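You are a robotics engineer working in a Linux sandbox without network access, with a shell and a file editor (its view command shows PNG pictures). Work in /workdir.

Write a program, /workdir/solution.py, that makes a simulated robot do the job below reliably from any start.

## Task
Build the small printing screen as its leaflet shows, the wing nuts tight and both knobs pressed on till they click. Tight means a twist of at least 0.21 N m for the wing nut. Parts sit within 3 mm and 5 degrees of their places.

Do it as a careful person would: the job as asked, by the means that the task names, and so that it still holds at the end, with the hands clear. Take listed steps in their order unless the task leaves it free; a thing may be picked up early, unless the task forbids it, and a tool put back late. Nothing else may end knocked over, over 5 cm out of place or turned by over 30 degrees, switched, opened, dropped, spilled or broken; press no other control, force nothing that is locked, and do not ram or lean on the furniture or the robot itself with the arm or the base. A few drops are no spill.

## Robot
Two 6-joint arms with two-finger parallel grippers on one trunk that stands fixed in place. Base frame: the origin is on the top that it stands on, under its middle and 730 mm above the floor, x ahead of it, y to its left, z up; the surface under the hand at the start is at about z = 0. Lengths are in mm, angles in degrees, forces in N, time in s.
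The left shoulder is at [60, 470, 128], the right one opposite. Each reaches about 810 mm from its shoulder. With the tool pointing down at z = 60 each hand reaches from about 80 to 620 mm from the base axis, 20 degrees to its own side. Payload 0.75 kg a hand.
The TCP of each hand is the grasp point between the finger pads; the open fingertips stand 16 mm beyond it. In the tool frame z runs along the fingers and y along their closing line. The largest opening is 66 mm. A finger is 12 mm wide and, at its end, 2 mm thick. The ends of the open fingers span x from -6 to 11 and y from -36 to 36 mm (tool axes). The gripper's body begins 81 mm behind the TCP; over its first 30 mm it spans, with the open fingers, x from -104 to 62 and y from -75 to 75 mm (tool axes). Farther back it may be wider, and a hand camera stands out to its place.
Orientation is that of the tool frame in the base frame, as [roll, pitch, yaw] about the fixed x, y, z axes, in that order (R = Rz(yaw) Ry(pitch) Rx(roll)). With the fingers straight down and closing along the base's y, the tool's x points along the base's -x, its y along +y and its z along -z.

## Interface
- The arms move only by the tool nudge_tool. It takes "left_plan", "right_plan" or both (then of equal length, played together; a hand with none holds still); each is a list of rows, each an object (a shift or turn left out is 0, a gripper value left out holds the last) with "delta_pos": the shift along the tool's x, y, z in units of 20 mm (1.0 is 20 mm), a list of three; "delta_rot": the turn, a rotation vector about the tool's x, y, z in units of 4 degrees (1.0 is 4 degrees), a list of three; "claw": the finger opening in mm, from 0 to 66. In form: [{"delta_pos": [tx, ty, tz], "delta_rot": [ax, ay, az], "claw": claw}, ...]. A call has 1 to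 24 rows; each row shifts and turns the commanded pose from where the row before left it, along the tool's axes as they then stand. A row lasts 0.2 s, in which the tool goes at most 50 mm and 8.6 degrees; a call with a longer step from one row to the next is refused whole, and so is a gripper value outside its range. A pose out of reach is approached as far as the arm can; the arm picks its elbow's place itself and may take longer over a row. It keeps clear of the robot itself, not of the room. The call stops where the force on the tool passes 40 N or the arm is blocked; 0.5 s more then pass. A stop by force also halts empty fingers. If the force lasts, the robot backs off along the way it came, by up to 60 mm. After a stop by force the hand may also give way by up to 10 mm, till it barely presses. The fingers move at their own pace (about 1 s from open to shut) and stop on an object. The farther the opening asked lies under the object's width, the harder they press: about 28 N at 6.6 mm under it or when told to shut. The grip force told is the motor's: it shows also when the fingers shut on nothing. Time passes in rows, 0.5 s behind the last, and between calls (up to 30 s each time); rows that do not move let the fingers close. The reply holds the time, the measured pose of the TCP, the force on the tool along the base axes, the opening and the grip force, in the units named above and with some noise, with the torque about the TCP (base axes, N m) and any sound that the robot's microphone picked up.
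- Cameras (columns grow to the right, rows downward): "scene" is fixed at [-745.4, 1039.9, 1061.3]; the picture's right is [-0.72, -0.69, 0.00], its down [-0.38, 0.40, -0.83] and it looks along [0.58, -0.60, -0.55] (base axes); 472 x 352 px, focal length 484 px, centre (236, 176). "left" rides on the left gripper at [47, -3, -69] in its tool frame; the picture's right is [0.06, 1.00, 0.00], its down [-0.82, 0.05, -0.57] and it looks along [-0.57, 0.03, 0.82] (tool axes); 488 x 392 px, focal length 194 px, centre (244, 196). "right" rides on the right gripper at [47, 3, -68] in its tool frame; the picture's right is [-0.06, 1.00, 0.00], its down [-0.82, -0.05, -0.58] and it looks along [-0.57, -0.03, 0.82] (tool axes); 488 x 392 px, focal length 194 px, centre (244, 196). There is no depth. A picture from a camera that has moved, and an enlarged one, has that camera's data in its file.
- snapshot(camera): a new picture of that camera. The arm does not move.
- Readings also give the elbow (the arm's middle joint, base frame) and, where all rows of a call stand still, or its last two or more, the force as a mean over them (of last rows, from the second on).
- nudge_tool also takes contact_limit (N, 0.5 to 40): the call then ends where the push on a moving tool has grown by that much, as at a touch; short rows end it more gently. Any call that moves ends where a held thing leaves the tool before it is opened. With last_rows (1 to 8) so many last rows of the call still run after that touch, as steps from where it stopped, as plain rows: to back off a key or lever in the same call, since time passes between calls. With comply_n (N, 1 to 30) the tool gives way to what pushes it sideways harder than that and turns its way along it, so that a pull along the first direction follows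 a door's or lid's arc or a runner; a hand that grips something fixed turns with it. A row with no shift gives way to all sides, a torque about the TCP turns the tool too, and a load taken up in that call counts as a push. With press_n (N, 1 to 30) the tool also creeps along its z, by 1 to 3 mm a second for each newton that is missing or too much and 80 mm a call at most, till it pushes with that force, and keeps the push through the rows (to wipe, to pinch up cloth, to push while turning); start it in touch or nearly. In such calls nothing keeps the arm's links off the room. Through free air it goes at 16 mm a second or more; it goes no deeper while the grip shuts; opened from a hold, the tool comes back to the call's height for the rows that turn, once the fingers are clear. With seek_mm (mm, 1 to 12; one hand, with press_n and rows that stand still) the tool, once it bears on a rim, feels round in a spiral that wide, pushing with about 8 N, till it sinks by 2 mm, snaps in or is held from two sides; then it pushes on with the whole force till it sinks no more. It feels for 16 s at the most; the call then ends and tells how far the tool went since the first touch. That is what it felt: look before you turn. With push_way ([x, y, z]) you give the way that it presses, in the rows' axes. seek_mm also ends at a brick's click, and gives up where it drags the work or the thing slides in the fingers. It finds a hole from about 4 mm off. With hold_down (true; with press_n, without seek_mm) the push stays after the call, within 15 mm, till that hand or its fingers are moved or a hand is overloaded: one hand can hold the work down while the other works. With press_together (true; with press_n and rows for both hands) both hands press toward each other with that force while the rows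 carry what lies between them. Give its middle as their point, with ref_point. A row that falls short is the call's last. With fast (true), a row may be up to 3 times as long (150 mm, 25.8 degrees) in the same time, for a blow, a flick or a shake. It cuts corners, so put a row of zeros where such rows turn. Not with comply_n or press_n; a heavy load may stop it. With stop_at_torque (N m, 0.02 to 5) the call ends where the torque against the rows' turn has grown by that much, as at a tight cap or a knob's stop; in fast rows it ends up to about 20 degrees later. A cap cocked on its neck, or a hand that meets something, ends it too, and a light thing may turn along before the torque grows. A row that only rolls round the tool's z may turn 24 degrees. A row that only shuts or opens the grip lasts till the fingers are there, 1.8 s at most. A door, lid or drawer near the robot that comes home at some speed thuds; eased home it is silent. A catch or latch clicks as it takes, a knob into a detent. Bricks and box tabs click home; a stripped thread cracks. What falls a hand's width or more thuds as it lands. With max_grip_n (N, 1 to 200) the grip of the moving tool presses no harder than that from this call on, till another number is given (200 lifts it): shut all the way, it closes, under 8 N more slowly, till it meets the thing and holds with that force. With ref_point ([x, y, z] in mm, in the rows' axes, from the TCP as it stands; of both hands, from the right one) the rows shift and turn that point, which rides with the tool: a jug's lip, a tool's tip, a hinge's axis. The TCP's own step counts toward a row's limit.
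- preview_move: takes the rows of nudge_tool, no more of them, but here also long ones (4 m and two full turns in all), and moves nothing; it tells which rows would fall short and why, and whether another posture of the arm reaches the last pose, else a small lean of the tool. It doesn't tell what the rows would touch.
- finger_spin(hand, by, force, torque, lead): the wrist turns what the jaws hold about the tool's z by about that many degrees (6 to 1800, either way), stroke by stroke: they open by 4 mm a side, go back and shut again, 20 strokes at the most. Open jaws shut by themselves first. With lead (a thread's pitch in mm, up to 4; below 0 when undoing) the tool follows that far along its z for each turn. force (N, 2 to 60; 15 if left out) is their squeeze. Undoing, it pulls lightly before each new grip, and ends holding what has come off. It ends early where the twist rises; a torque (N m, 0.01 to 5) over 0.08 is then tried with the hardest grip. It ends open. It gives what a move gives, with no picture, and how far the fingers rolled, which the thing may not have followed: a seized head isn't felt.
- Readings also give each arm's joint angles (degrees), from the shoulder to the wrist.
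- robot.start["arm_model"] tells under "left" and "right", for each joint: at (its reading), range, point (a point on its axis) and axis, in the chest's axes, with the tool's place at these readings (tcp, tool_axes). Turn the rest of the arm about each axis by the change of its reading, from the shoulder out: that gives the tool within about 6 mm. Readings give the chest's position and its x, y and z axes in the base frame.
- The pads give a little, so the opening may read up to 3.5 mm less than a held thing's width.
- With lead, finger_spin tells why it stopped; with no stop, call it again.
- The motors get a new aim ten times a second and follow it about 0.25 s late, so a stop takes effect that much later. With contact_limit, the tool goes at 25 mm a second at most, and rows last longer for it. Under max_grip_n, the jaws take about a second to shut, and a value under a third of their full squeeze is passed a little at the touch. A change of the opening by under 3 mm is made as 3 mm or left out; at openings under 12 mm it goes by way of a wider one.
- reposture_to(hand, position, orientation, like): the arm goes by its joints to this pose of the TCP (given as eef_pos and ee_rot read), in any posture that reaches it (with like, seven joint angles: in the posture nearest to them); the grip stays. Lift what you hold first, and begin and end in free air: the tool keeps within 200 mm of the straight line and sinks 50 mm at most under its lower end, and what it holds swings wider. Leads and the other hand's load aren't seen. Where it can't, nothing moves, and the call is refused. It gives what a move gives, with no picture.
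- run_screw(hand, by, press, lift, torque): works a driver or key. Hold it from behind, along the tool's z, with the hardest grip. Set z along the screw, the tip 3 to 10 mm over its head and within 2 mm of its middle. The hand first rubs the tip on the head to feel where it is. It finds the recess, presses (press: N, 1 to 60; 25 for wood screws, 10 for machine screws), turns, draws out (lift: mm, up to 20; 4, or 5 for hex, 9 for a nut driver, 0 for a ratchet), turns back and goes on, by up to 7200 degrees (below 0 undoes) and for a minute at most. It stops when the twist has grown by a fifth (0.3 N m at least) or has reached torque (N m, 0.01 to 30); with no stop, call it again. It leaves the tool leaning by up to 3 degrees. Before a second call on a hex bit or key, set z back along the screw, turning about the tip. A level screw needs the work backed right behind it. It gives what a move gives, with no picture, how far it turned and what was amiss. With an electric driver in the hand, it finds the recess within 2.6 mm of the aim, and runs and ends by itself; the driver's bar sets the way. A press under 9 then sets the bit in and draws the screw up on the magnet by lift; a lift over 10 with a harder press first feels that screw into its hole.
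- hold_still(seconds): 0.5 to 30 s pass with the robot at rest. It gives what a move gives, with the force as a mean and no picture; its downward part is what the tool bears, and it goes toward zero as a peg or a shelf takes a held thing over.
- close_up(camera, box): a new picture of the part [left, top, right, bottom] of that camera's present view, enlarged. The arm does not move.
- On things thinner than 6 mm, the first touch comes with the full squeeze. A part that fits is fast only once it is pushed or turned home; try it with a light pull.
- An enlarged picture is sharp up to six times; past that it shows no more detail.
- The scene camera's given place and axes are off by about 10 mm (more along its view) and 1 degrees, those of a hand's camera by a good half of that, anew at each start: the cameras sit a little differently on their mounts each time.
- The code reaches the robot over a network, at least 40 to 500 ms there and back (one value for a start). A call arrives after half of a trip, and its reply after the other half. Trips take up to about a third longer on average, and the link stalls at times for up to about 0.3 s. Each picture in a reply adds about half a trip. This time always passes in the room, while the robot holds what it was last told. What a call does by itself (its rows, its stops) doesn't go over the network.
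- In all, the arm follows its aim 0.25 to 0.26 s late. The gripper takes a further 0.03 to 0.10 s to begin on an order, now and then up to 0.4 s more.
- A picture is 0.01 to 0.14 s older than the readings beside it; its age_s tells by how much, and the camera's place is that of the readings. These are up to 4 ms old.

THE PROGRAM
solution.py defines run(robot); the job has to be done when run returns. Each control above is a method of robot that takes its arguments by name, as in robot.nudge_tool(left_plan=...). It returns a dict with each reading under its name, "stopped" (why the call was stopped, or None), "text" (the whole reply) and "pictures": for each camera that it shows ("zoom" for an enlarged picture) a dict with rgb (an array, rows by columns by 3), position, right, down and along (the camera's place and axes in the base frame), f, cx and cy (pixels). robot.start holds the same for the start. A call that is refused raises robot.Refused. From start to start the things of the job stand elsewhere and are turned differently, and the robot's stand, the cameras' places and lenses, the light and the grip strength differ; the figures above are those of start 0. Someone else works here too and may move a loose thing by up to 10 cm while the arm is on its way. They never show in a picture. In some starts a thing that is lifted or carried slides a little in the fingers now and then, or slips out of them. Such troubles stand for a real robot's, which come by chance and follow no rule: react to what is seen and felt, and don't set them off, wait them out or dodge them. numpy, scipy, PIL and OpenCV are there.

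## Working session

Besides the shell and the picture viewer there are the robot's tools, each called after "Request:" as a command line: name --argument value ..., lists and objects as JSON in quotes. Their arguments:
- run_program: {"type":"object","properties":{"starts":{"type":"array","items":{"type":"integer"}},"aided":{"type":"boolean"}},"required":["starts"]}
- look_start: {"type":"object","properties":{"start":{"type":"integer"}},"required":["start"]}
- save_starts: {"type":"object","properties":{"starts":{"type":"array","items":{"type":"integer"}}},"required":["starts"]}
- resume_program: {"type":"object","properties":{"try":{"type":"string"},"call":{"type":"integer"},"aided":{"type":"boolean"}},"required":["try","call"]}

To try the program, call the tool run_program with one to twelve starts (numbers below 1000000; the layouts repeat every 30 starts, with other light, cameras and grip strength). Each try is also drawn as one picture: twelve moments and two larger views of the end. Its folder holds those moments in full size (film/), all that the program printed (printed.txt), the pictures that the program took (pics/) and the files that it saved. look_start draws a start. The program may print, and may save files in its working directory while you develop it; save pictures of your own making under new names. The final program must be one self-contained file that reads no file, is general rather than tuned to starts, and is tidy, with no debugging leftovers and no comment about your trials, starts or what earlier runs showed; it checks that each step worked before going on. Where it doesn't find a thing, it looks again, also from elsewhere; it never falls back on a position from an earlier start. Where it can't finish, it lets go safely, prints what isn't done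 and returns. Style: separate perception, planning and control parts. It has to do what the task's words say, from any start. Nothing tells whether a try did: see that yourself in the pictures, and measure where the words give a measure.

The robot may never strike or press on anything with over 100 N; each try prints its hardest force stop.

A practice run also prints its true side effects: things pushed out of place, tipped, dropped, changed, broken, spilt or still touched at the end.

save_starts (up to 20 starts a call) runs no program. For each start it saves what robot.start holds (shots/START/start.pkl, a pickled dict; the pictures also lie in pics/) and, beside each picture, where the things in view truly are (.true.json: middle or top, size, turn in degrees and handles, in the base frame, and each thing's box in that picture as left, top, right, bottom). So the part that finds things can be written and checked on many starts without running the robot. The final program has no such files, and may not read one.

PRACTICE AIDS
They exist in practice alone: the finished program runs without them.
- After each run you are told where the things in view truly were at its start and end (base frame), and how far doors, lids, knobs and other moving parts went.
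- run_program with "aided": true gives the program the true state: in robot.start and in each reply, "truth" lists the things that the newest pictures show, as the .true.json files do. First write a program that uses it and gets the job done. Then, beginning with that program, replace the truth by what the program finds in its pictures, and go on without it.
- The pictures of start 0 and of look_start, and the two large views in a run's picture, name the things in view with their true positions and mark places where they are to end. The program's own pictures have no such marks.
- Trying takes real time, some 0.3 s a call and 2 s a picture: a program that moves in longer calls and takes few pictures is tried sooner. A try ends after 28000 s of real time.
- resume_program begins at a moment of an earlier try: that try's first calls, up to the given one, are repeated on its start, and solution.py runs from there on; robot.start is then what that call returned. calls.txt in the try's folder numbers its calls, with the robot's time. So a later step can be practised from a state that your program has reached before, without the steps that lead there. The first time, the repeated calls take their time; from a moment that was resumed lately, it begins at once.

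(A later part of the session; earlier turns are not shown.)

View /workdir/pics/m.png

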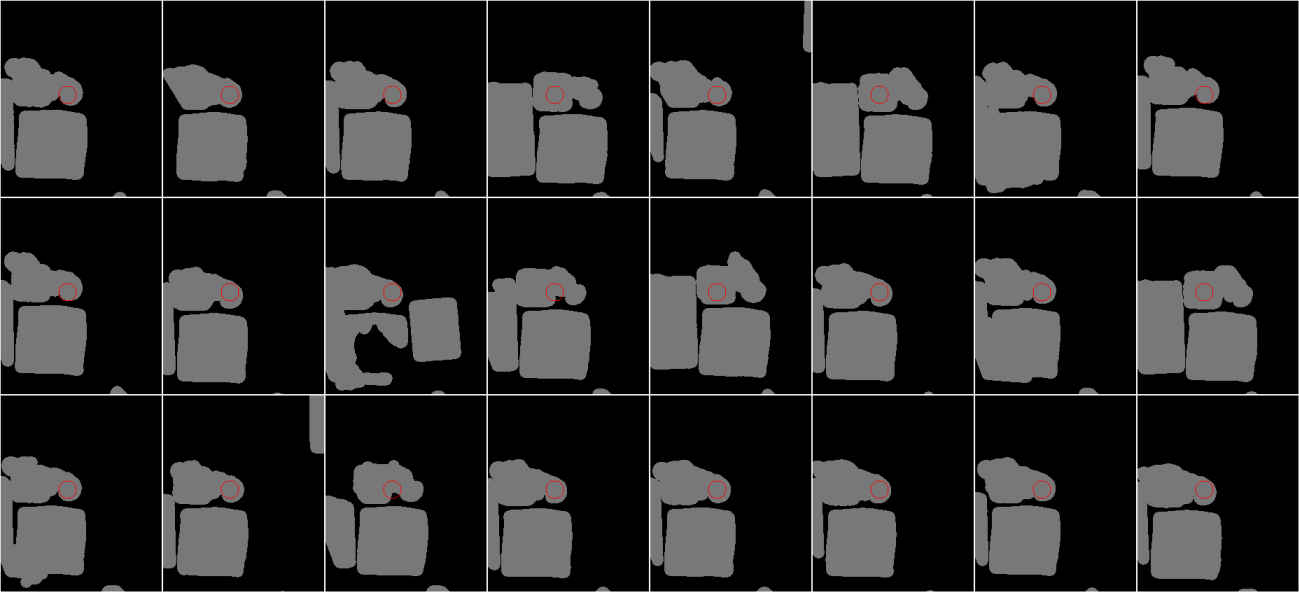

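```bash
cd /workdir && sed -i "s|p='/workdir/src/'+path;|p='/workdir/src/'+path.removesuffix('.py')+'.py';|" dev/ed.py && python3 /tmp/e4.py && python3 dev/build.py lib && cd dev && python3 t44.py && sed -n 1,45p world.py
```

```text
from layouts import *
KINDS={'long frame bar':LONG_BAR,'short frame bar':SHORT_BAR,'washer':WASHER,'wing nut':NUT,'lifting knob':KNOB}
def world(n):
    sc,room=Scene(),Room(); fixed=np.zeros(GRID.shape[:2],bool); rng=np.random.default_rng(n)
    for t in layout(n):
        c,yaw=t['centre'],t.get('yaw',0); T=flat_pose(c[0],c[1],yaw)
        if t['name']=='stencil panel': sc.panel=T
        elif t['name'] in KINDS:
            k=KINDS[t['name']]
            if k is NUT: T=flat_pose(c[0],c[1],rng.uniform(0,360))@k.stances[1]
            if k is WASHER: T=T@shift(z=17)
            sc.parts.append(Part(k,T))
        elif t['name']=='washer rest': sc.rest=T
        else:
            fixed|=cells_under(T,t['size'][0]/2,t['size'][1]/2)
    W=sc.loose(WASHER)
    if sc.rest is None and W: sc.rest=pose(W[0].pose[:3,:3],(*np.mean([w.pose[:2,3] for w in W],0),0))
    low=min(p.outline()[:,1].min() for p in sc.parts); can=[t['centre'][1] for t in layout(n) if t['name'] in('can','glue can nozzle')]
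    wall=can[0]-1152 if can else -584 if low>-530 else -684 if low>-630 else -784
    fixed|=GRID[...,1]<wall
    if not any('leaflet' in t['name'] for t in layout(n)): fixed|=cells_under(flat_pose(700,30 if n!=25 else -200,0),95,210)
    room.take_limits(fixed,np.ones_like(fixed))
    sc.elbow_room=distances(fixed|(cells_under(sc.rest,75,55) if sc.rest is not None else False))
    return sc,room
def simulate(n,verbose=False):
    sc,room=world(n); P=Planner(sc,room); out=[]; t0=time.time()
    def do(tr):
        p=tr.part
        out.append(f"{tr.side[0].upper()}{'m' if tr.seat is not None else 'p' if p.upright else 'e'}{tr.cost:.0f}"+(f"/{180-tilt_of(tr.grip.tool_for(tr.goal)):.0f}" if p.kind in BARS and tr.seat is not None and tilt_of(tr.grip.tool_for(tr.goal))<165 else ''))
        if verbose: print(tr.side,p.kind.name,p.middle,'->',tr.seat,tr.goal[:3,3],round(tr.cost),tilt_of(tr.grip.tool_for(p.pose)),tilt_of(tr.grip.tool_for(tr.goal)))
        if tr.seat is not None: p.seat,p.pose,p.fast=tr.seat,tr.goal,True; P.used_spots.clear()
        else: p.pose=tr.at_rest; P.used_spots.append(p.middle[:2])
    def sh():
        pl=P.panel_shift()
        if not pl: out.append('NOSHIFT'); return False
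        pull,hit,swept=pl
        if hit:
            tr=P.clearing(hit[0],swept)
            if not tr: out.append('NOCLEAR'); return False
            out.append('c:'); do(tr)
        else:
            e=pose_error(pull.goal,sc.panel); out.append(f'<{pull.side[0]} {e[0]:.0f},{e[1]:.0f},{e[5]:.0f}>'); sc.move_panel(pull.goal)
        return True
    for kind in LEAFLET_ORDER:
        out.append('|')
```

View /workdir/pics/m.png

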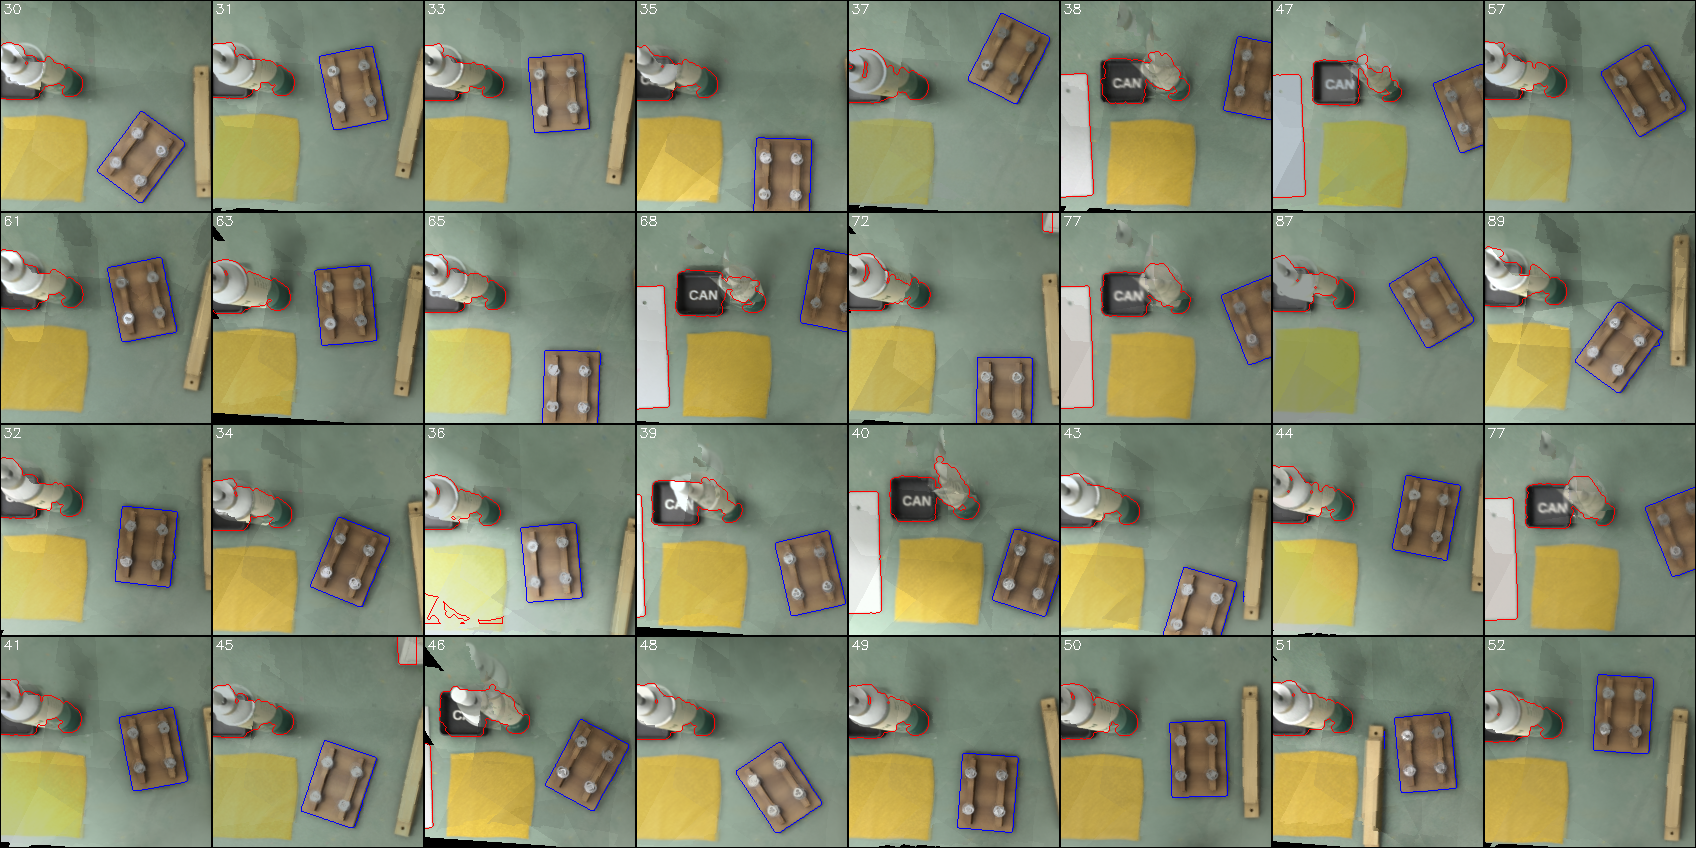

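```bash
cd /workdir/dev && python3 - <<'E'
s=open('world.py').read()
s=s.replace("    room.take_limits(fixed,np.ones_like(fixed))","    cy=can[0] if can else {8:468,10:468,17:468,9:518,16:518,25:368}.get(n,568)\n    tall=(np.linalg.norm(GRID-(450,cy),axis=2)<29)|cells_under(shift(460,cy+90),45,60); fixed|=tall\n    room.take_limits(fixed,cells_under(shift(298,cy+55),100,100),np.ones_like(fixed))")
s=s.replace("        if verbose: print(tr.side","        k=room.intrusion(tr.grip.tool_for(p.pose),fingertips(tr.grip.opening))\n        if k>0: out[-1]+=f'!{k:.0f}'\n        if verbose: print(tr.side")
open('world.py','w').write(s)
E
(timeout 560 python3 world.py $(seq 0 14) > /tmp/w1.txt 2>&1 & timeout 560 python3 world.py $(seq 15 29) > /tmp/w2.txt 2>&1; wait); cat /tmp/w1.txt /tmp/w2.txt | cut -c1-230
```

```text
0 18s | Lm2 Lm3 | Rm3 Lp50 Lm2 | Lm2 Lm3 Lm12 | Re25 Re28 Re32 Rm5 Rm8 Rp8 Lm6 | Rm0 Rp0 Lm0
1 61s | Lm2 Lp7 Rm5 | Rm2 <r 37,48,-62> Lm13 | Lm2 Lm5 Lm15 Lm17 | Re28 Re92 Re27 Re27 Rm5 Rm8 Rp8 Lm5 Rp13 Lm9 | Rm0 Rm16
2 67s | Lm3 Lm5 | Rm10 <l 26,-31,80> Rm4 | Lm2 Lm3 Lm15 Lp4 Rm0 | Re95 Re94 Re37 Re27 Rm5 Rm8 Rp8 Lm5 Rp9 Lm6 | Rm0 Rp1 Lm1
3 67s | Lm3 Lm4 | Lm12 <r 43,-51,-76> Rp5 Lm3 | Lm2 Lm5 Lm17 Lm18 | Re28 Re32 Re28 Re29 Rm4 Rm6 Rp6 Lm5 Rp11 Lm8 | Rm0 Rp2 Lm0
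4 64s | Lm3 <l -53,-32,4> Lm22 | Rm6 Rp10 Lm3 | Lm2 Lm4 Lm13 Lp5 Rm0 | Re30 Re27 Rm4 Rm9 | Rm0 Rp5 Lm0
6 27s | Lm1 Lm5 | Rm2 Rp8 Lm2 | Lm2 Lm3 Lm12 Lm19 | Re26 Re33 Re94 Re31 Rm6 Rm6 Rp10 Lm5 Rp9 Lm7 | Rm1 Lm8
5 68s | Lm3 Lm11 | <l 44,0,-79> Rm3 Rp15 Lm3 | Lm2 Lm3 Lm7 Lm12 | Re29 Re30 Re96 Rm4 Rm9 Rp9 Lm7 | Rm0 Rp2 Lm0
7 71s | Lm2 Lm12 | Rm3 Rp11 Lm7 | <l 12,-8,-48> Lm2 Lm5 Lm17 Lm18 | Re29 Re27 Re94 Rm4 Rm7 Rp8 Lm5 | Rm0 Rp2 Lm0
8 88s | Lm3 Lp7 Rm4 | Rm4 <l 30,25,-67> Lp49 Lm3 | Lm3 Lm5 Lm17 | Re29 Re25 Re27 Re28 Rm4 Rm6 Rp8 Lm5 Rp10 Lm8 | Rm1 Rp3 Lm0
9 51s | Lm5 Lm16 | Rm2 Rm13 | Lm1 Lm2 Lp3 Rm0 Lp4 Rm0 | Re28 Re95 Re29 Re26 Rm5 Rm7 Rm9 | Rm1 Rm11
10 36s | Lm7 Lp4 Rm2 | Rm2 Rm16 | Lm2 Lm3 Lp4 Rm0 Lp4 Rm0 | Re30 Re31 Re27 Rm5 Rm6 Rm13 Re85 Re27 Rp9 Lm8 | Rm0 Rm9
11 31s | Lm5 Lm6 | Rm3 Rp5 Lm3 | Lm2 Lm2 Lm15 Lp4 Rm0 | Re32 Re97 Re30 Re98 Rm4 Rm7 Rp9 Lm6 Rp9 Lm7 | Lm8 Lm17
13 96s | Lm2 Lm11 | Rm6 <l -23,9,79> Rp15 Lm11 | Lm2 Lm3 Lm4 Lp80 Lm15 | Re29 Re29 Le97 Le30 Rm4 Lm6 Rm6 | Rm20 Rp18 Lm0
12 107s | Lm2 Lm4 | <l -5,-53,-58> Rm2 Rp5 Lm3 | Lm2 Lm3 Lm16 Lm18 | Re26 Re26 Re94 Re28 Re97 Rm5 Rm8 Rp7 Lm5 Rp10 Lm7 | Rm0 Rm24
14 61s | Lm11 c: Rp0 <r 128,84,6> Lm2 | Rm4 Rp17 Lm2 | Lm3 Lm3 Lm11 Lm19 | Re35 Re30 Re28 Re93 Rm4 Rm7 Rp7 Lm5 Rp10 Lm7 | Rm0 Rp2 Lm0
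16 54s | Lm4 Lp6 Rm2 | Rm10 Rm14 | <r 19,14,61> Lm3 Lm3 Lm15 Lp4 Rm0 | Re26 Re31 Re28 Rm4 Rm8 Rp8 Lm5 | Rm0 Rp2 Lm1
15 63s | Lm3 Lm10 | Rm4 <r 19,-9,6> Rp58 Lm2 | Lm2 Lm3 Lm13 Lm20 | Re29 Re25 Re28 Re36 Rm6 Rm8 Rp6 Lm5 Rp9 Lm6 | Rm0 Rp2 Lm0
18 27s | Lm8 Lp10 Rm8 | Rm2 Rp6 Lm3 | Lm1 Lm6 Lp3 Rm0 Lp3 Rm0 | Re25 Re26 Re26 Rm7 Rm7 Rp9 Lm6 | Rm0 Rm19
17 64s | Lm6 <r 66,94,55> Lm21 | Rm4 Rp4 Lm2 | Lm1 Lm1 Lm12 Lp3 Rm0 | Re27 Re31 Re30 Rm6 Rm8 Rp6 Lm5 | Rm0 Rm31
20 24s | Lm2 Lm6 | Rm3 Lm8 | Lm2 Lm3 Lm12 Lm18 | Re31 Re26 Re28 Re27 Rm6 Rm7 Rp8 Lm5 Rp11 Lm6 | Rm0 Rm26
19 56s | Lm3 Lm13 | Rm9 <l 29,27,76> Rm3 | Lm2 Lm3 Lm11 Lm16 | Re26 Re28 Re28 Rm5 Rm8 Rp7 Lm5 | Rm1 Rm25
21 72s | Lm1 Lm11 | Rm8 <l -22,-23,-53> Rm4 | Lm2 Lm2 Lm16 Lp7 Rm2 | Re31 Re27 Re32 Re100 Rm6 Rm7 Rp10 Lm9 Rp11 Lm9 | Rm0 Rp4 Lm2
22 73s | Lm2 Lm11 | Rm3 <l -9,-10,-12> Rm15 | Lm3 Lm4 Lm6 Lm18 | Re27 Re31 Re44 Re41 Rm6 Rm6 Rp10 Lm7 Rp11 Lm7 | Rm6 Rm20
24 83s | Lm7 Lm7 | <r 58,-9,47> Rm4 Lm27 | Lm2 Lm2 Lm16 Lp5 Rm0 | Re25 Re32 Re31 Re26 Rm4 Rm7 Rp8 Lm5 Rp9 Lm6 | Rm0 Rp1 Lm1
23 91s | Lm2 Lp6 Rm4 | Rm1 Rm5 | <l -6,21,-53> Lm2 Lm2 Lm18 Lp6 Rm3 | Re29 Re33 Re156 Re29 Rm5 Rm6 Rp7 Lm5 | Rm0 Rm16
26 89s | Lm3 Lp9 Rm7 | Rm2 Rp11 Lm8 | <r -38,-36,53> Lm3 Lm4 Lm13 Lp10 Rm3 | Re27 Re27 Re161 Re27 Rm4 Rm7 Rp11 Lm6 | Rm0 Rp3 Lm2
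25 94s | Rm7 <r 119,148,-50> Lm15 | Rm1 Rm2 | Lm1 Lm7 Lp4 Rm0 Lp5 Rm0 | Re25 Re25 Re27 Re97 Rm7 Rm8 Rm14 Rp11 Lm8 | Rm0 Rm1
28 56s | Lm4 Rm10 | Rm8 <l 59,-13,67> Rm3 | Lm1 Lm2 Lm14 | Re29 Re30 Re28 Re93 Rm4 Rm7 Rp8 Lm5 Rp9 Lm6 | Rm1 Rm17
27 70s | Lm3 <l 15,12,1> Lp74 Rm4 | Rm9 Lm16 | Lm2 Lm4 Lm14 Lp3 Rm1 | Re25 Re30 Re32 Re28 Rm8 Rm9 Rp9 Lm8 Rp11 Lm9 | Rm8 Rm10
29 32s | Lm2 Lm12 | Rm0 <r 58,-31,-52> Lm13 | Lm2 Lm5 Lm17 Lm18 | Re27 Re27 Rm4 Rm8 | Rm0 Rp1 Lm0
```

```bash
cd /workdir; for s in 41 45 49 52; do dev/o.sh 070_start$s | cut -c1-900; done; python3 dev/st.py 070 | head -6
```

```text
; 150 l long..; 206 l long..; 275 r short.; 311 r short; 343 l short; 354 !! stopped in row 7 (left hand): the held thing left the; 433 l short.; 484 l washer.; 512 l washer.; 542 l washer....; 615 l washer; 647 r washer.; 681 !! a pose is out of reach; 780 r wing; 807 r wing; 835 r wing; 862 r wing; 889 r wing; 902 !! stopped in row 8 (right hand): the held thing left th; 984 r wing; 1011 r wing; 1037 r wing; 1064 r wing.; 1217 r wing..; 1396 r wing; 1428 l wing.; 1570 r wing; 1604 l wing...; 1794 l knob.; 1834 l knob.
; 153 l long.; 189 l long.; 235 r short.; 277 shift; 294 r short; 332 l short.; 394 l washer.; 423 l washer.; 453 l washer; 486 r washer.; 523 l washer..............; 799 !! a washer did not go on; 899 l washer; 936 r washer..; 997 r wing; 1023 r wing; 1050 r wing; 1078 r wing; 1107 r wing...; 1195 !! a wing nut does not sit right; 1273 shift; 1277 shift; 1282 l wing; 1307 shift; 1321 shift; 1349 l wing; 1376 l wing.; 1519 shift; 1539 r wing..; 1718 r wing.; 1877 r wing; 1909 l wing..; 2094 r knob.; 2139 r knob; 2171 l knob...
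; 154 l long.; 191 l long.; 241 r short.; 280 shift; 306 r short; 336 l short.; 387 l washer..; 434 l washer.; 464 l washer; 493 r washer.; 526 l washer; 555 r washer...; 638 r wing; 664 r wing; 691 r wing; 718 r wing; 747 r wing; 774 r wing; 801 r wing; 827 r wing; 854 r wing.; 1017 r wing.; 1182 r wing; 1188 !! a wing nut is not where it was; 1271 r wing; 1300 l wing.............; 1593 !! a wing nut does not sit right; 1683 l wing; 1710 l wing; 1737 l wing.; 1884 r wing; 1914 l wing......; 2177 r knob.; 2212 r knob.
; 153 l long; 168 !! stopped in row 9 (left hand): the held thing left the; 246 l long; 275 l long....; 386 shift; 413 l long; 417 !! a long bar has been moved; 417 l long.; 460 r short..; 515 r short; 538 !! the hand rests on something; 629 r short; 645 !! stopped in row 6 (right hand): the held thing left th; 722 r short; 752 r short.; 809 l washer.; 836 l washer.; 866 l washer.; 893 l washer; 925 r washer.; 973 r wing; 1001 r wing; 1027 r wing; 1053 r wing; 1080 r wing.; 1232 r wing.; 1404 r wing; 1436 l wing..; 1604 r wing; 1634 l wing.; 1788 r knob.; 1825 r knob....
8 runs
long 16 [(1, 11), (2, 3), (4, 1), (5, 1)]
short 16 [(1, 14), (2, 2)]
washer 33 [(1, 25), (2, 4), (3, 2), (4, 1), (14, 1)]
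wing 36 [(1, 24), (2, 7), (3, 2), (6, 2), (13, 1)]
knob 16 [(1, 12), (2, 1), (3, 2), (4, 1)]
```

```bash
cd /workdir && dev/n.sh 070_start45 523 800 120 | grep -E "transfer|pins|offset|hold|panel" | awk '$2=="transfer"||$2=="pins"||$2=="offset"||$2=="on"' | head -24; echo; dev/n.sh 070_start49 1300 1593 130 | awk '$2=="transfer"||$2=="pins"||$2=="offset"||$2=="lifted"||$2=="sits"' | (head -16; echo ...; tail -5); python3 dev/ks.py 070_start45 530 570 "pins.|hold" ; cat dev/ks.py
```

```text
523 transfer left washer [300 488.5 16.5] tilt 0.7 -> 1 [180.3 -89.3 22.9] 0.13 cost 37.06 leans 158.0 157.32
542 pins 1 0.96 124 [0.2 -0.3 0 0 0 0]
549 offset [0 0 0] landed [0.3 1.4 0]
549 on pins [-0.7] 1.85
555 pins 1 0.97 122 [0.1 -0.3 0 0 0 0]
567 offset [-0.2 -0.5 -0] landed [-0.4 -1.1 -0]
567 on pins [-0.5] 2.13
573 pins 1 0.99 119 [0.1 -0.1 0 0 -0 0]
587 offset [1.2 0 -0] landed [1.6 -0.2 -0]
587 on pins [-0.2] 1.13
593 pins 1 0.98 120 [0.4 -0.1 0 0 0 -0]
606 offset [-1.4 0.1 -0] landed [-2 0.1 -0]
606 on pins [0.1] 2.52
609 pins 1 0.98 105 [0.2 -0.2 0 0 0 -0]
628 offset [0.4 1.6 0] landed [-0.8 1.9 0]
628 on pins [0.2] 1.56
634 pins 1 0.97 122 [0.1 -0 0 -0 0 -0]
647 offset [-0.1 -1.7 -0] landed [-0.4 -0.8 0]
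647 on pins [-0.6] 0.66
653 pins 1 0.96 121 [0.1 -0.1 0 0 0 0]
670 offset [2.4 -0 0] landed [2.5 0.7 -0]
670 on pins [0] 0.34
676 pins 1 0.96 125 [0.2 -0.4 0 0 0 0]
682 offset [0.2 -2.5 0] landed [-0.2 -2.5 -0]

1300 transfer left wing nut [269.2 31.9 11.4] tilt 0.45 -> 1 [356.1 192.3 24.5] 0.0 cost 6.38 leans 180.0 179.55
1317 pins 1 0.86 211 [0.5 -0 -0 0 -0 0]
1325 offset [0 0 0] landed [-1 -0.5 0]
1328 lifted [0.7 1.4 9.7] washer 0.87 [1.3 0.7 15.6] -3.5
1330 lifted [1.1 1.1 19.2] washer 0.8 [1.5 0.4 24.9] -4.0
1337 pins 1 0.71 171 [0.4 0.2 -0 -0 0 -0]
1346 offset [0.5 0.1 0] landed [0.6 -0.4 -0]
1349 lifted [-0.7 0.3 11.6] washer 0.91 [-0.9 -0.6 18.5] -4.5
1351 lifted [-0.2 -0.2 20.9] washer 0.86 [-0.4 -1 27.6] -3.8
1359 pins 1 0.73 168 [0.3 0.2 -0 -0 0 0]
1367 offset [0 0.8 0] landed [-0.6 0.1 -0]
1370 lifted [0.1 2.4 10.4] washer 0.9 [0.3 1.6 17.4] -4.7
1372 lifted [0.3 2 19.7] washer 0.83 [0.7 1.5 26.4] -4.4
1380 pins 1 0.73 175 [0.4 0.2 -0 -0 -0 -0]
1389 offset [1.2 0.4 -0] landed [0.7 0.7 0]
1392 lifted [0.3 1.7 12] washer 0.91 [-0 0.1 18.7] -4.9
...
import sys,glob,cv2,numpy as np
run=sys.argv[1]; lo=int(sys.argv[2]) if len(sys.argv)>2 else 0; hi=int(sys.argv[3]) if len(sys.argv)>3 else 99999
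pat=sys.argv[4] if len(sys.argv)>4 else ''
fs=[f for f in sorted(glob.glob(f'/workdir/runs/{run}/k_*{pat}*.jpg')) if lo<=int(f.split('/k_')[1][:4])<=hi]
ims=[cv2.resize(cv2.imread(f),(488,392)) for f in fs][:20]; cols=min(len(ims),3 if len(ims)<=6 else 4 if len(ims)<=12 else 5)
S=np.zeros((392*((len(ims)+cols-1)//cols),488*cols,3),np.uint8)
for k,i in enumerate(ims): S[k//cols*392:k//cols*392+392,k%cols*488:k%cols*488+488]=i
s=min(1,1400/S.shape[1]); cv2.imwrite('/workdir/pics/m.png',cv2.resize(S,None,fx=s,fy=s,interpolation=cv2.INTER_AREA)); print(len(fs))Traceback (most recent call last):
  File "/workdir/dev/ks.py", line 6, in <module>
    S=np.zeros((392*((len(ims)+cols-1)//cols),488*cols,3),np.uint8)
                     ~~~~~~~~~~~~~~~~~^^~~~~
ZeroDivisionError: integer division or modulo by zero
```

```bash
cd /workdir && python3 - <<'E'
import glob,cv2,numpy as np
def pick(run,lo,hi,pat): return [f for f in sorted(glob.glob(f'/workdir/runs/{run}/k_*_{pat}.jpg')) if lo<=int(f.split('/k_')[1][:4])<=hi]
fs=pick('070_start45',535,560,'hold')[:3]+pick('070_start45',535,560,'pins')[:1]+pick('070_start49',1310,1340,'hold')[:1]+pick('070_start49',1310,1340,'pins')[:1]+pick('070_start49',1310,1355,'lift')[:3:2]
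ims=[cv2.resize(cv2.imread(f),(390,313)) for f in fs]
cv2.imwrite('pics/m.png',np.vstack([np.hstack(ims[:4]),np.hstack(ims[4:8])]))
E
dev/n.sh 070_start45 523 600 120 | awk '$2=="hold"||$2=="gripped"||$2=="at"' | head; dev/n.sh 070_start49 1300 1593 130 | awk '$2=="hold"||$2=="gripped"||$2=="at"' | head -8;  dev/n.sh 070_start49 1380 1593 130 | awk '$2=="offset"||$2=="sits"'
```

```text
533 at grip [0.2 1.5 0.4 0.1 0.1 -0]
534 gripped 20.8 33.2 [0.2 1.4 0.7 0 0 -0.1]
542 hold 0.95 334 [-0.2 -0.1 0.6 -0.1 0.6 0.3]
549 hold 0.96 272 [0.1 -0 -0.2 0.6 -1.6 0.9]
555 hold 0.94 340 [-0.1 -0 0.1 0.1 0.4 0.3]
567 hold 0.95 274 [0.2 -0 -0.3 -0.2 1.9 0]
573 hold 0.94 340 [-0.1 0 0.2 -0.2 -1.4 0.1]
587 hold 0.97 273 [0.1 0 -0.2 -0.2 0.8 -0.5]
593 hold 0.93 340 [-0.1 0 0.1 -0.4 -2.7 -0.4]
1308 at grip [0.7 -0 -0 -0.3 -0.3 0.1]
1309 gripped 31.7 33.4 [1 -0.6 1 -0.5 -0.5 0.1]
1317 hold 0.77 478 [0.5 -0.4 0.1 0.2 0.3 -0.2]
1328 hold 0.88 287 [0.8 -0 0 0.3 3.2 0.2]
1330 hold 0.86 290 [0 -0 -0 -0.1 0 -0.1]
1337 hold 0.79 475 [0 0 -0 -0.2 0 -0.1]
1349 hold 0.85 290 [-0.1 -0 0.1 0.1 -0.1 0]
1351 hold 0.85 290 [0 0 -0.1 -0 0 -0]
1389 offset [1.2 0.4 -0] landed [0.7 0.7 0]
1413 offset [0.2 -1.3 -0] landed [0.3 -1.6 -0]
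1434 offset [-1.7 0 -0] landed [-2.1 -0.6 0]
1456 offset [-0.5 1.5 -0] landed [-1.1 1.3 0]
1478 offset [2.2 -0 0] landed [1.6 0.1 -0]
1500 offset [0.6 1.8 0] landed [1 1.3 0]
1522 offset [-0.6 -1.5 -0] landed [-0.3 -1.9 0]
1543 offset [-1.7 0.1 -0] landed [-1.9 -0.4 -0]
1564 offset [1.8 -0.9 -0] landed [0.8 -1.7 0]
1585 offset [-0.4 2.5 0] landed [-1.1 1.4 0]
1593 sits False [-0 0 4.6 -0.5 0.1 0.5]
```

View /workdir/pics/m.png

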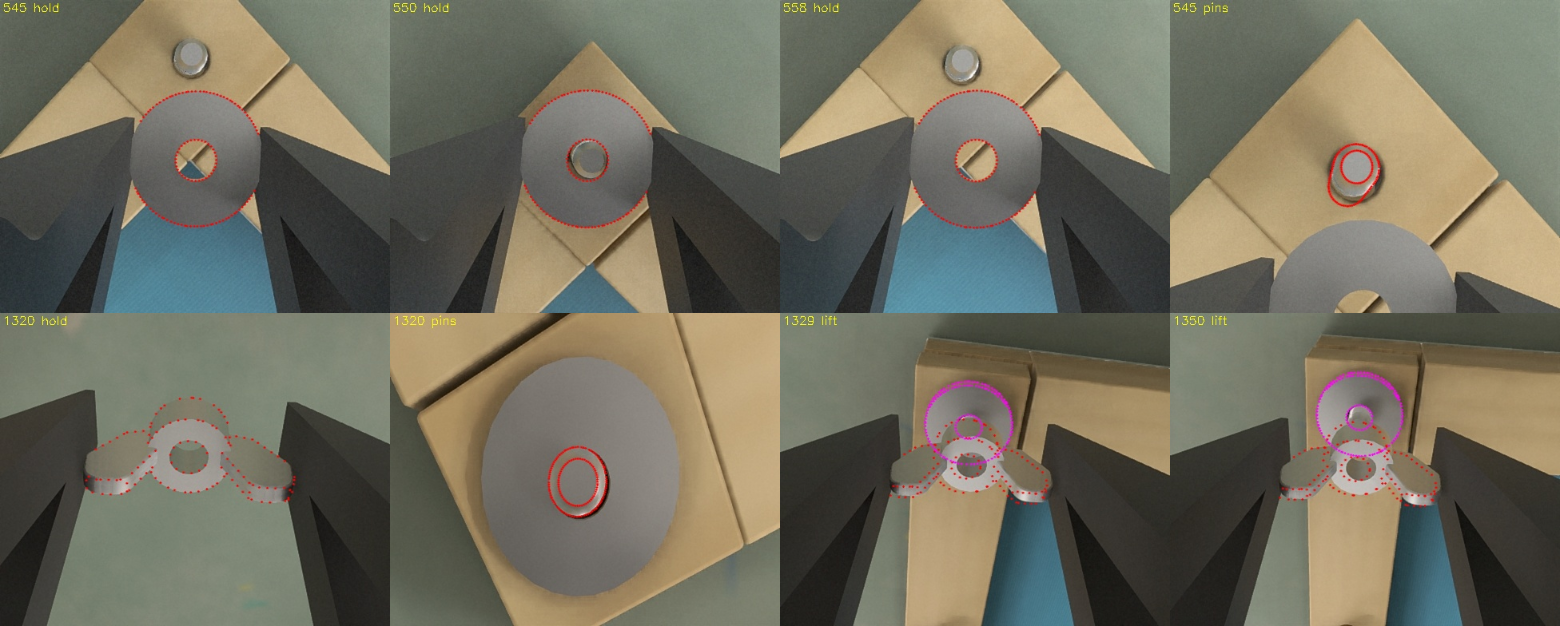

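```bash
cd /workdir && awk '/^[0-9]/{n=$1} n>=543 && n<=549 || n>=564 && n<=567' runs/070_start45/replies.txt | cut -c1-190; echo; awk '/^[0-9]/{n=$1} n>=1322 && n<=1331 || n>=1344 && n<=1348' runs/070_start49/replies.txt | cut -c1-160; cd dev; python3 - <<'E'
from rp import *
from sol import *
np.set_printoptions(precision=2,suppress=True,linewidth=200)
for n in kept_list('070_start49','hold'):
    if 1310<n<1400 or 1737<n<1770:
        T=kept('070_start49',n,'hold')[2][0]; print(n,T[:3,3],round(tilt_of(T),1),end=' | ')
E
```

```text
546 nudge l t=658.1 n=4  p=[188.7, -89.2, 62.5] F=[-0.1, 0.4, 1.1] M=[0.12, 0.15, -0.09] gap=20.8 32.9 
547 nudge l t=659.9 n=5  p=[187.7, -85.8, 50.5] F=[-1.5, 3.8, 0.5] M=[-0.09, 0.04, 0.03] gap=20.8 33.2 
548 nudge l t=661.5 n=5  p=[187.6, -87.5, 51.9] F=[-1.1, 2.3, 2.1] M=[0.04, 0.06, -0.06] gap=20.8 33.8 
# settled 2 1.14 [-0.1 -0.  -0.3  0.1  0.2 -0.2]
549 nudge l t=662.5 n=2  p=[187.6, -87.8, 46.6] F=[-4.1, 10.4, 4.6] M=[-0.01, -0.01, -0.03] gap=20.8 32.8 
# offset [0. 0. 0.] landed [0.3 1.4 0. ]
# hold 0.96 272 [ 0.1 -0.  -0.2  0.6 -1.6  0.9]
# on pins [-0.7] 1.85
564 nudge l t=679.8 n=5  p=[188.7, -87.0, 52.9] F=[0.6, -1.7, 2.0] M=[0.14, 0.11, -0.07] gap=20.8 33.5 
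565 nudge l t=681.4 n=5  p=[187.8, -86.8, 51.9] F=[1.3, -1.3, 1.9] M=[0.15, 0.13, -0.03] gap=20.8 33.0 
566 nudge l t=683.0 n=5  p=[188.0, -87.0, 50.7] F=[2.0, -1.4, 2.5] M=[0.18, 0.12, -0.05] gap=20.8 32.8 
# settled 7 1.09 [-0.  -0.1 -0.3  0.1  0.3 -0.3]
567 nudge l t=684.1 n=2  p=[187.8, -86.4, 46.8] F=[-0.7, 4.9, 4.4] M=[0.16, 0.04, -0.04] gap=20.8 33.1 
# offset [-0.2 -0.5 -0. ] landed [-0.4 -1.1 -0. ]
# hold 0.95 274 [ 0.2 -0.  -0.3 -0.2  1.9  0. ]
# on pins [-0.5] 2.13

1322 nudge l t=2022.9 n=7  p=[358.8, 192.4, 67.2] F=[-3.6, 4.1, 1.1] M=[0.06, 0.07, -0.01] gap=31.7 33.2 
1323 nudge l t=2024.8 n=5  p=[356.9, 193.2, 58.4] F=[0.7, -1.4, 2.4] M=[0.11, 0.11, 0.0] gap=31.7 32.8 
1324 nudge l t=2026.6 n=5  p=[357.3, 193.0, 58.6] F=[0.9, -0.7, 2.9] M=[0.09, 0.15, 0.05] gap=31.7 32.8 
# settled 2 1.15 [-0.1  0.1 -0.2  0.1  0.1 -0.1]
1325 nudge l t=2027.9 n=2  p=[356.3, 194.2, 50.3] F=[-3.5, 3.4, 0.5] M=[-0.15, -0.09, 0.04] gap=31.7 33.7 
# offset [0. 0. 0.] landed [-1.  -0.5  0. ]
1326 nudge l t=2029.1 n=1  p=[356.1, 194.4, 50.5] F=[-3.5, 3.5, -0.7] M=[-0.12, -0.06, 0.01] gap=31.7 33.3 
1327 nudge l t=2033.2 n=16  p=[356.8, 193.2, 50.6] F=[-0.4, 0.8, -0.5] M=[-0.03, -0.11, -0.04] gap=31.7 33.2 
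1328 nudge l t=2034.6 n=3  p=[356.8, 193.7, 56.5] F=[0.8, -0.1, -3.5] M=[-0.18, -0.09, -0.03] gap=31.7 32.8 
# hold 0.88 287 [ 0.8 -0.   0.   0.3  3.2  0.2]
# lifted [0.7 1.4 9.7] washer 0.87 [ 1.3  0.7 15.6] -3.5
1330 nudge l t=2036.8 n=3  p=[357.2, 193.5, 66.0] F=[0.7, -0.9, -4.0] M=[-0.12, -0.13, -0.01] gap=31.7 33.1 
# hold 0.86 290 [ 0.  -0.  -0.  -0.1  0.  -0.1]
# lifted [ 1.1  1.1 19.2] washer 0.8 [ 1.5  0.4 24.9] -4.0
1344 nudge l t=2056.9 n=5  p=[357.2, 191.6, 59.1] F=[0.1, -0.7, 2.8] M=[0.11, 0.13, 0.03] gap=31.7 32.9 
1345 nudge l t=2058.8 n=5  p=[356.3, 191.5, 59.9] F=[1.2, -0.9, 3.3] M=[0.09, 0.16, 0.05] gap=31.7 33.0 
# settled 3 0.59 [-0.1  0.1 -0.3 -0.   0.2 -0.1]
1346 nudge l t=2060.1 n=2  p=[355.3, 192.4, 51.9] F=[-3.6, 3.9, -0.3] M=[-0.17, -0.08, 0.0] gap=31.7 33.7 
# offset [0.5 0.1 0. ] landed [ 0.6 -0.4 -0. ]
1347 nudge l t=2061.1 n=1  p=[354.6, 192.5, 52.0] F=[-3.2, 4.4, -1.1] M=[-0.19, -0.09, -0.02] gap=31.7 33.1 
1348 nudge l t=2065.2 n=16  p=[354.9, 191.2, 52.7] F=[0.0, 0.5, 0.6] M=[0.15, 0.17, 0.06] gap=31.7 33.1 
1320 [ 0.08 -0.38 18.08] 179.6 | 1329 [ 0.9  -0.4  18.13] 177.2 | 1331 [ 0.94 -0.41 18.08] 177.2 | 1340 [ 0.96 -0.39 18.06] 177.2 | 1350 [ 0.86 -0.39 18.2 ] 177.2 | 1352 [ 0.9  -0.39 18.14] 177.2 | 1362 [ 0.94 -0.38 18.1 ] 177.2 | 1371 [ 0.91 -0.41 18.11] 177.2 | 1373 [ 0.92 -0.41 18.12] 177.3 | 1383 [ 0.94 -0.38 18.12] 177.1 | 1393 [ 0.97 -0.4  18.06] 177.2 | 1395 [ 0.88 -0.39 18.2 ] 177.3 | 1753 [ 0.71 -0.52 17.52] 179.4 | 1764 [ 0.73 -0.35 17.82] 179.6 | 
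```

```bash
cd /workdir/dev && ./n.sh 070_start49 1300 1400 130 | awk '$2=="panel"' ; cat > t45.py <<'E'
from rp import *
from sol import *
import subprocess,re
np.set_printoptions(precision=1,suppress=True,linewidth=200)
R=[]
runs=sorted(f.split('/')[-2] for f in glob.glob('/workdir/runs/0[67]*/calls.pkl') if f.split('/')[-2][:3] in sys.argv[1:])
for run in runs:
    L=[l.split() for l in subprocess.run(['/workdir/dev/n.sh',run,'0','99999','200'],capture_output=True,text=True).stdout.replace('[',' ').replace(']',' ').split('\n') if l]
    kind=None; C=calls(run); pins=kept_list(run,'pins')
    for i,w in enumerate(L):
        if w[1]=='transfer': kind=w[3]; first=True
        if w[1]=='pins' and kind=='wing':
            nxt=[v for v in L[i+1:i+40] if v[1] in('pins','sits','SETBACK')][0]; off=[v for v in L[i+1:i+6] if v[1]=='offset']
            if not off: continue
            n=min(m for m in pins if m>=int(w[0])); cam,tool,Ts=kept(run,n,'pins'); goal=Ts[0]
            job=job_at(run,n); P=pic(run,n-1,job); P.camera=cam
            held=kept(run,n,'hold')[2][0]; P.blockers=finger_blockers(tool,31.7)
            start=shift(z=-WASHER_HEIGHT)@goal; sight=unit(start[:3,3]-cam[:3,3])
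            f=best_fit([P],WASHER.model,[shift(*d*sight)@start for d in(0,-4,4)],(.3,.3,.01,5,5,5),(2,1.3,.8,.5,.3),[(NUT.model,tool@held,.7),(NUT.pins,goal,.3)])
            R.append((run[4:],n,first,nxt[1]=='sits',f.quality,*(f.pose-start)[:3,3],float(w[3]),np.hypot(float(off[0][6]),float(off[0][7])))); first=False
pickle.dump(R,open('/tmp/r45_'+sys.argv[1]+'.pkl','wb'))
E
(python3 t45.py 067 068 & python3 t45.py 069 070; wait); python3 - <<'E'
import pickle,numpy as np
R=pickle.load(open('/tmp/r45_067.pkl','rb'))+pickle.load(open('/tmp/r45_069.pkl','rb'))
A=np.array([r[2:] for r in R],float); print(len(A),'quality',np.percentile(A[:,2],[2,10,50]))
F=A[A[:,0]==1]
for lo,hi in((-9,-3),(-3,-2),(-2,-1),(-1,0),(0,1),(1,2),(2,9)):
    m=(F[:,5]>=lo)&(F[:,5]<hi); print(lo,hi,m.sum(),round(F[m,1].mean(),2) if m.any() else '')
for r in R:
    if r[2] and not r[3] or r[0]=='start49' and 1300<r[1]<1400: print(r[:2],np.round(r[4:],2))
E
```

```text
1317 panel 0.68 171 [-1.3 1.4 2.7 0.3 -0.2 -0.1]
1337 panel 0.71 173 [-0.5 -0.1 3.2 0.5 -0.2 0.1]
1359 panel 0.68 173 [0.1 0 3.3 0.5 -0.1 0]
1380 panel 0.7 171 [-0 -0.1 3.4 0.4 -0.1 -0]
180 quality [0.84798383 0.95509029 0.98353042]
-9 -3 5 0.0
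-3 -2 0 
-2 -1 5 1.0
-1 0 31 0.84
0 1 86 0.78
1 2 2 1.0
2 9 0 
('start33', 1798) [ 0.98 -0.21  0.05 -0.03  0.81  0.28]
('start38', 1585) [ 0.99 -0.24 -0.01  0.67  0.69  0.58]
('start57', 1819) [0.97 0.26 0.19 0.47 0.78 0.45]
('start63', 908) [ 0.97 -0.24  0.27 -0.01  0.77  0.41]
('start65', 1072) [ 0.97  0.03  0.62 -0.25  0.95  0.4 ]
('start68', 970) [ 0.98 -0.21  0.44  0.4   0.71  0.51]
('start72', 815) [ 0.98 -0.42  0.23  0.65  0.91  0.95]
('start77', 1062) [ 0.97  0.13 -0.27  0.65  0.72  0.32]
('start77', 1574) [ 0.92 -0.17 -0.42  0.58  0.45  0.36]
('start87', 1258) [ 0.97 -0.21 -0.44  0.42  0.86  0.3 ]
('start89', 1038) [ 0.98  0.54 -0.3   0.37  0.8   0.6 ]
('start34', 817) [ 0.98 -0.59 -0.18  0.21  0.59  0.5 ]
('start40', 1205) [ 0.99  0.07 -0.64  0.09  0.94  0.45]
('start40', 1674) [ 0.99  0.51 -0.23 -3.09  0.9   0.58]
('start43', 1214) [ 0.99 -0.24 -0.22  0.09  0.9   0.73]
('start77', 1415) [ 0.94  0.28 -0.36  0.44  0.42  0.14]
('start41', 1237) [ 0.96 -0.51 -0.04  0.62  0.69  0.81]
('start41', 1622) [ 0.99  0.04 -0.06 -0.48  0.88  0.  ]
('start45', 1128) [ 0.99 -0.46 -0.33  0.48  0.86  0.73]
('start45', 1557) [ 0.8  -1.53 -0.82 -3.8   0.95  1.  ]
('start45', 1934) [ 0.99  0.01 -0.44 -0.31  0.71  0.2 ]
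('start48', 955) [0.97 0.62 0.16 0.37 0.71 0.45]
('start48', 1735) [ 0.99 -0.02 -0.04 -4.04  0.8   0.64]
('start48', 1900) [ 0.98  0.56 -0.36  0.18  0.67  0.22]
('start49', 1320) [ 0.99 -0.35  0.4  -3.6   0.86  1.12]
('start49', 1340) [ 0.99 -0.4   0.61 -4.42  0.71  0.72]
('start49', 1362) [ 0.99 -0.36  0.57 -4.54  0.73  0.61]
('start49', 1383) [ 0.99 -0.39  0.62 -4.47  0.73  0.99]
('start49', 1932) [ 0.97 -0.49  0.52 -4.05  0.76  1.03]
('start50', 801) [ 0.97 -0.1   0.52  0.19  0.8   0.89]
('start51', 1293) [0.99 0.38 0.13 0.85 0.75 0.72]
('start52', 1456) [ 0.99 -0.4  -0.56  0.09  0.7   1.3 ]
```

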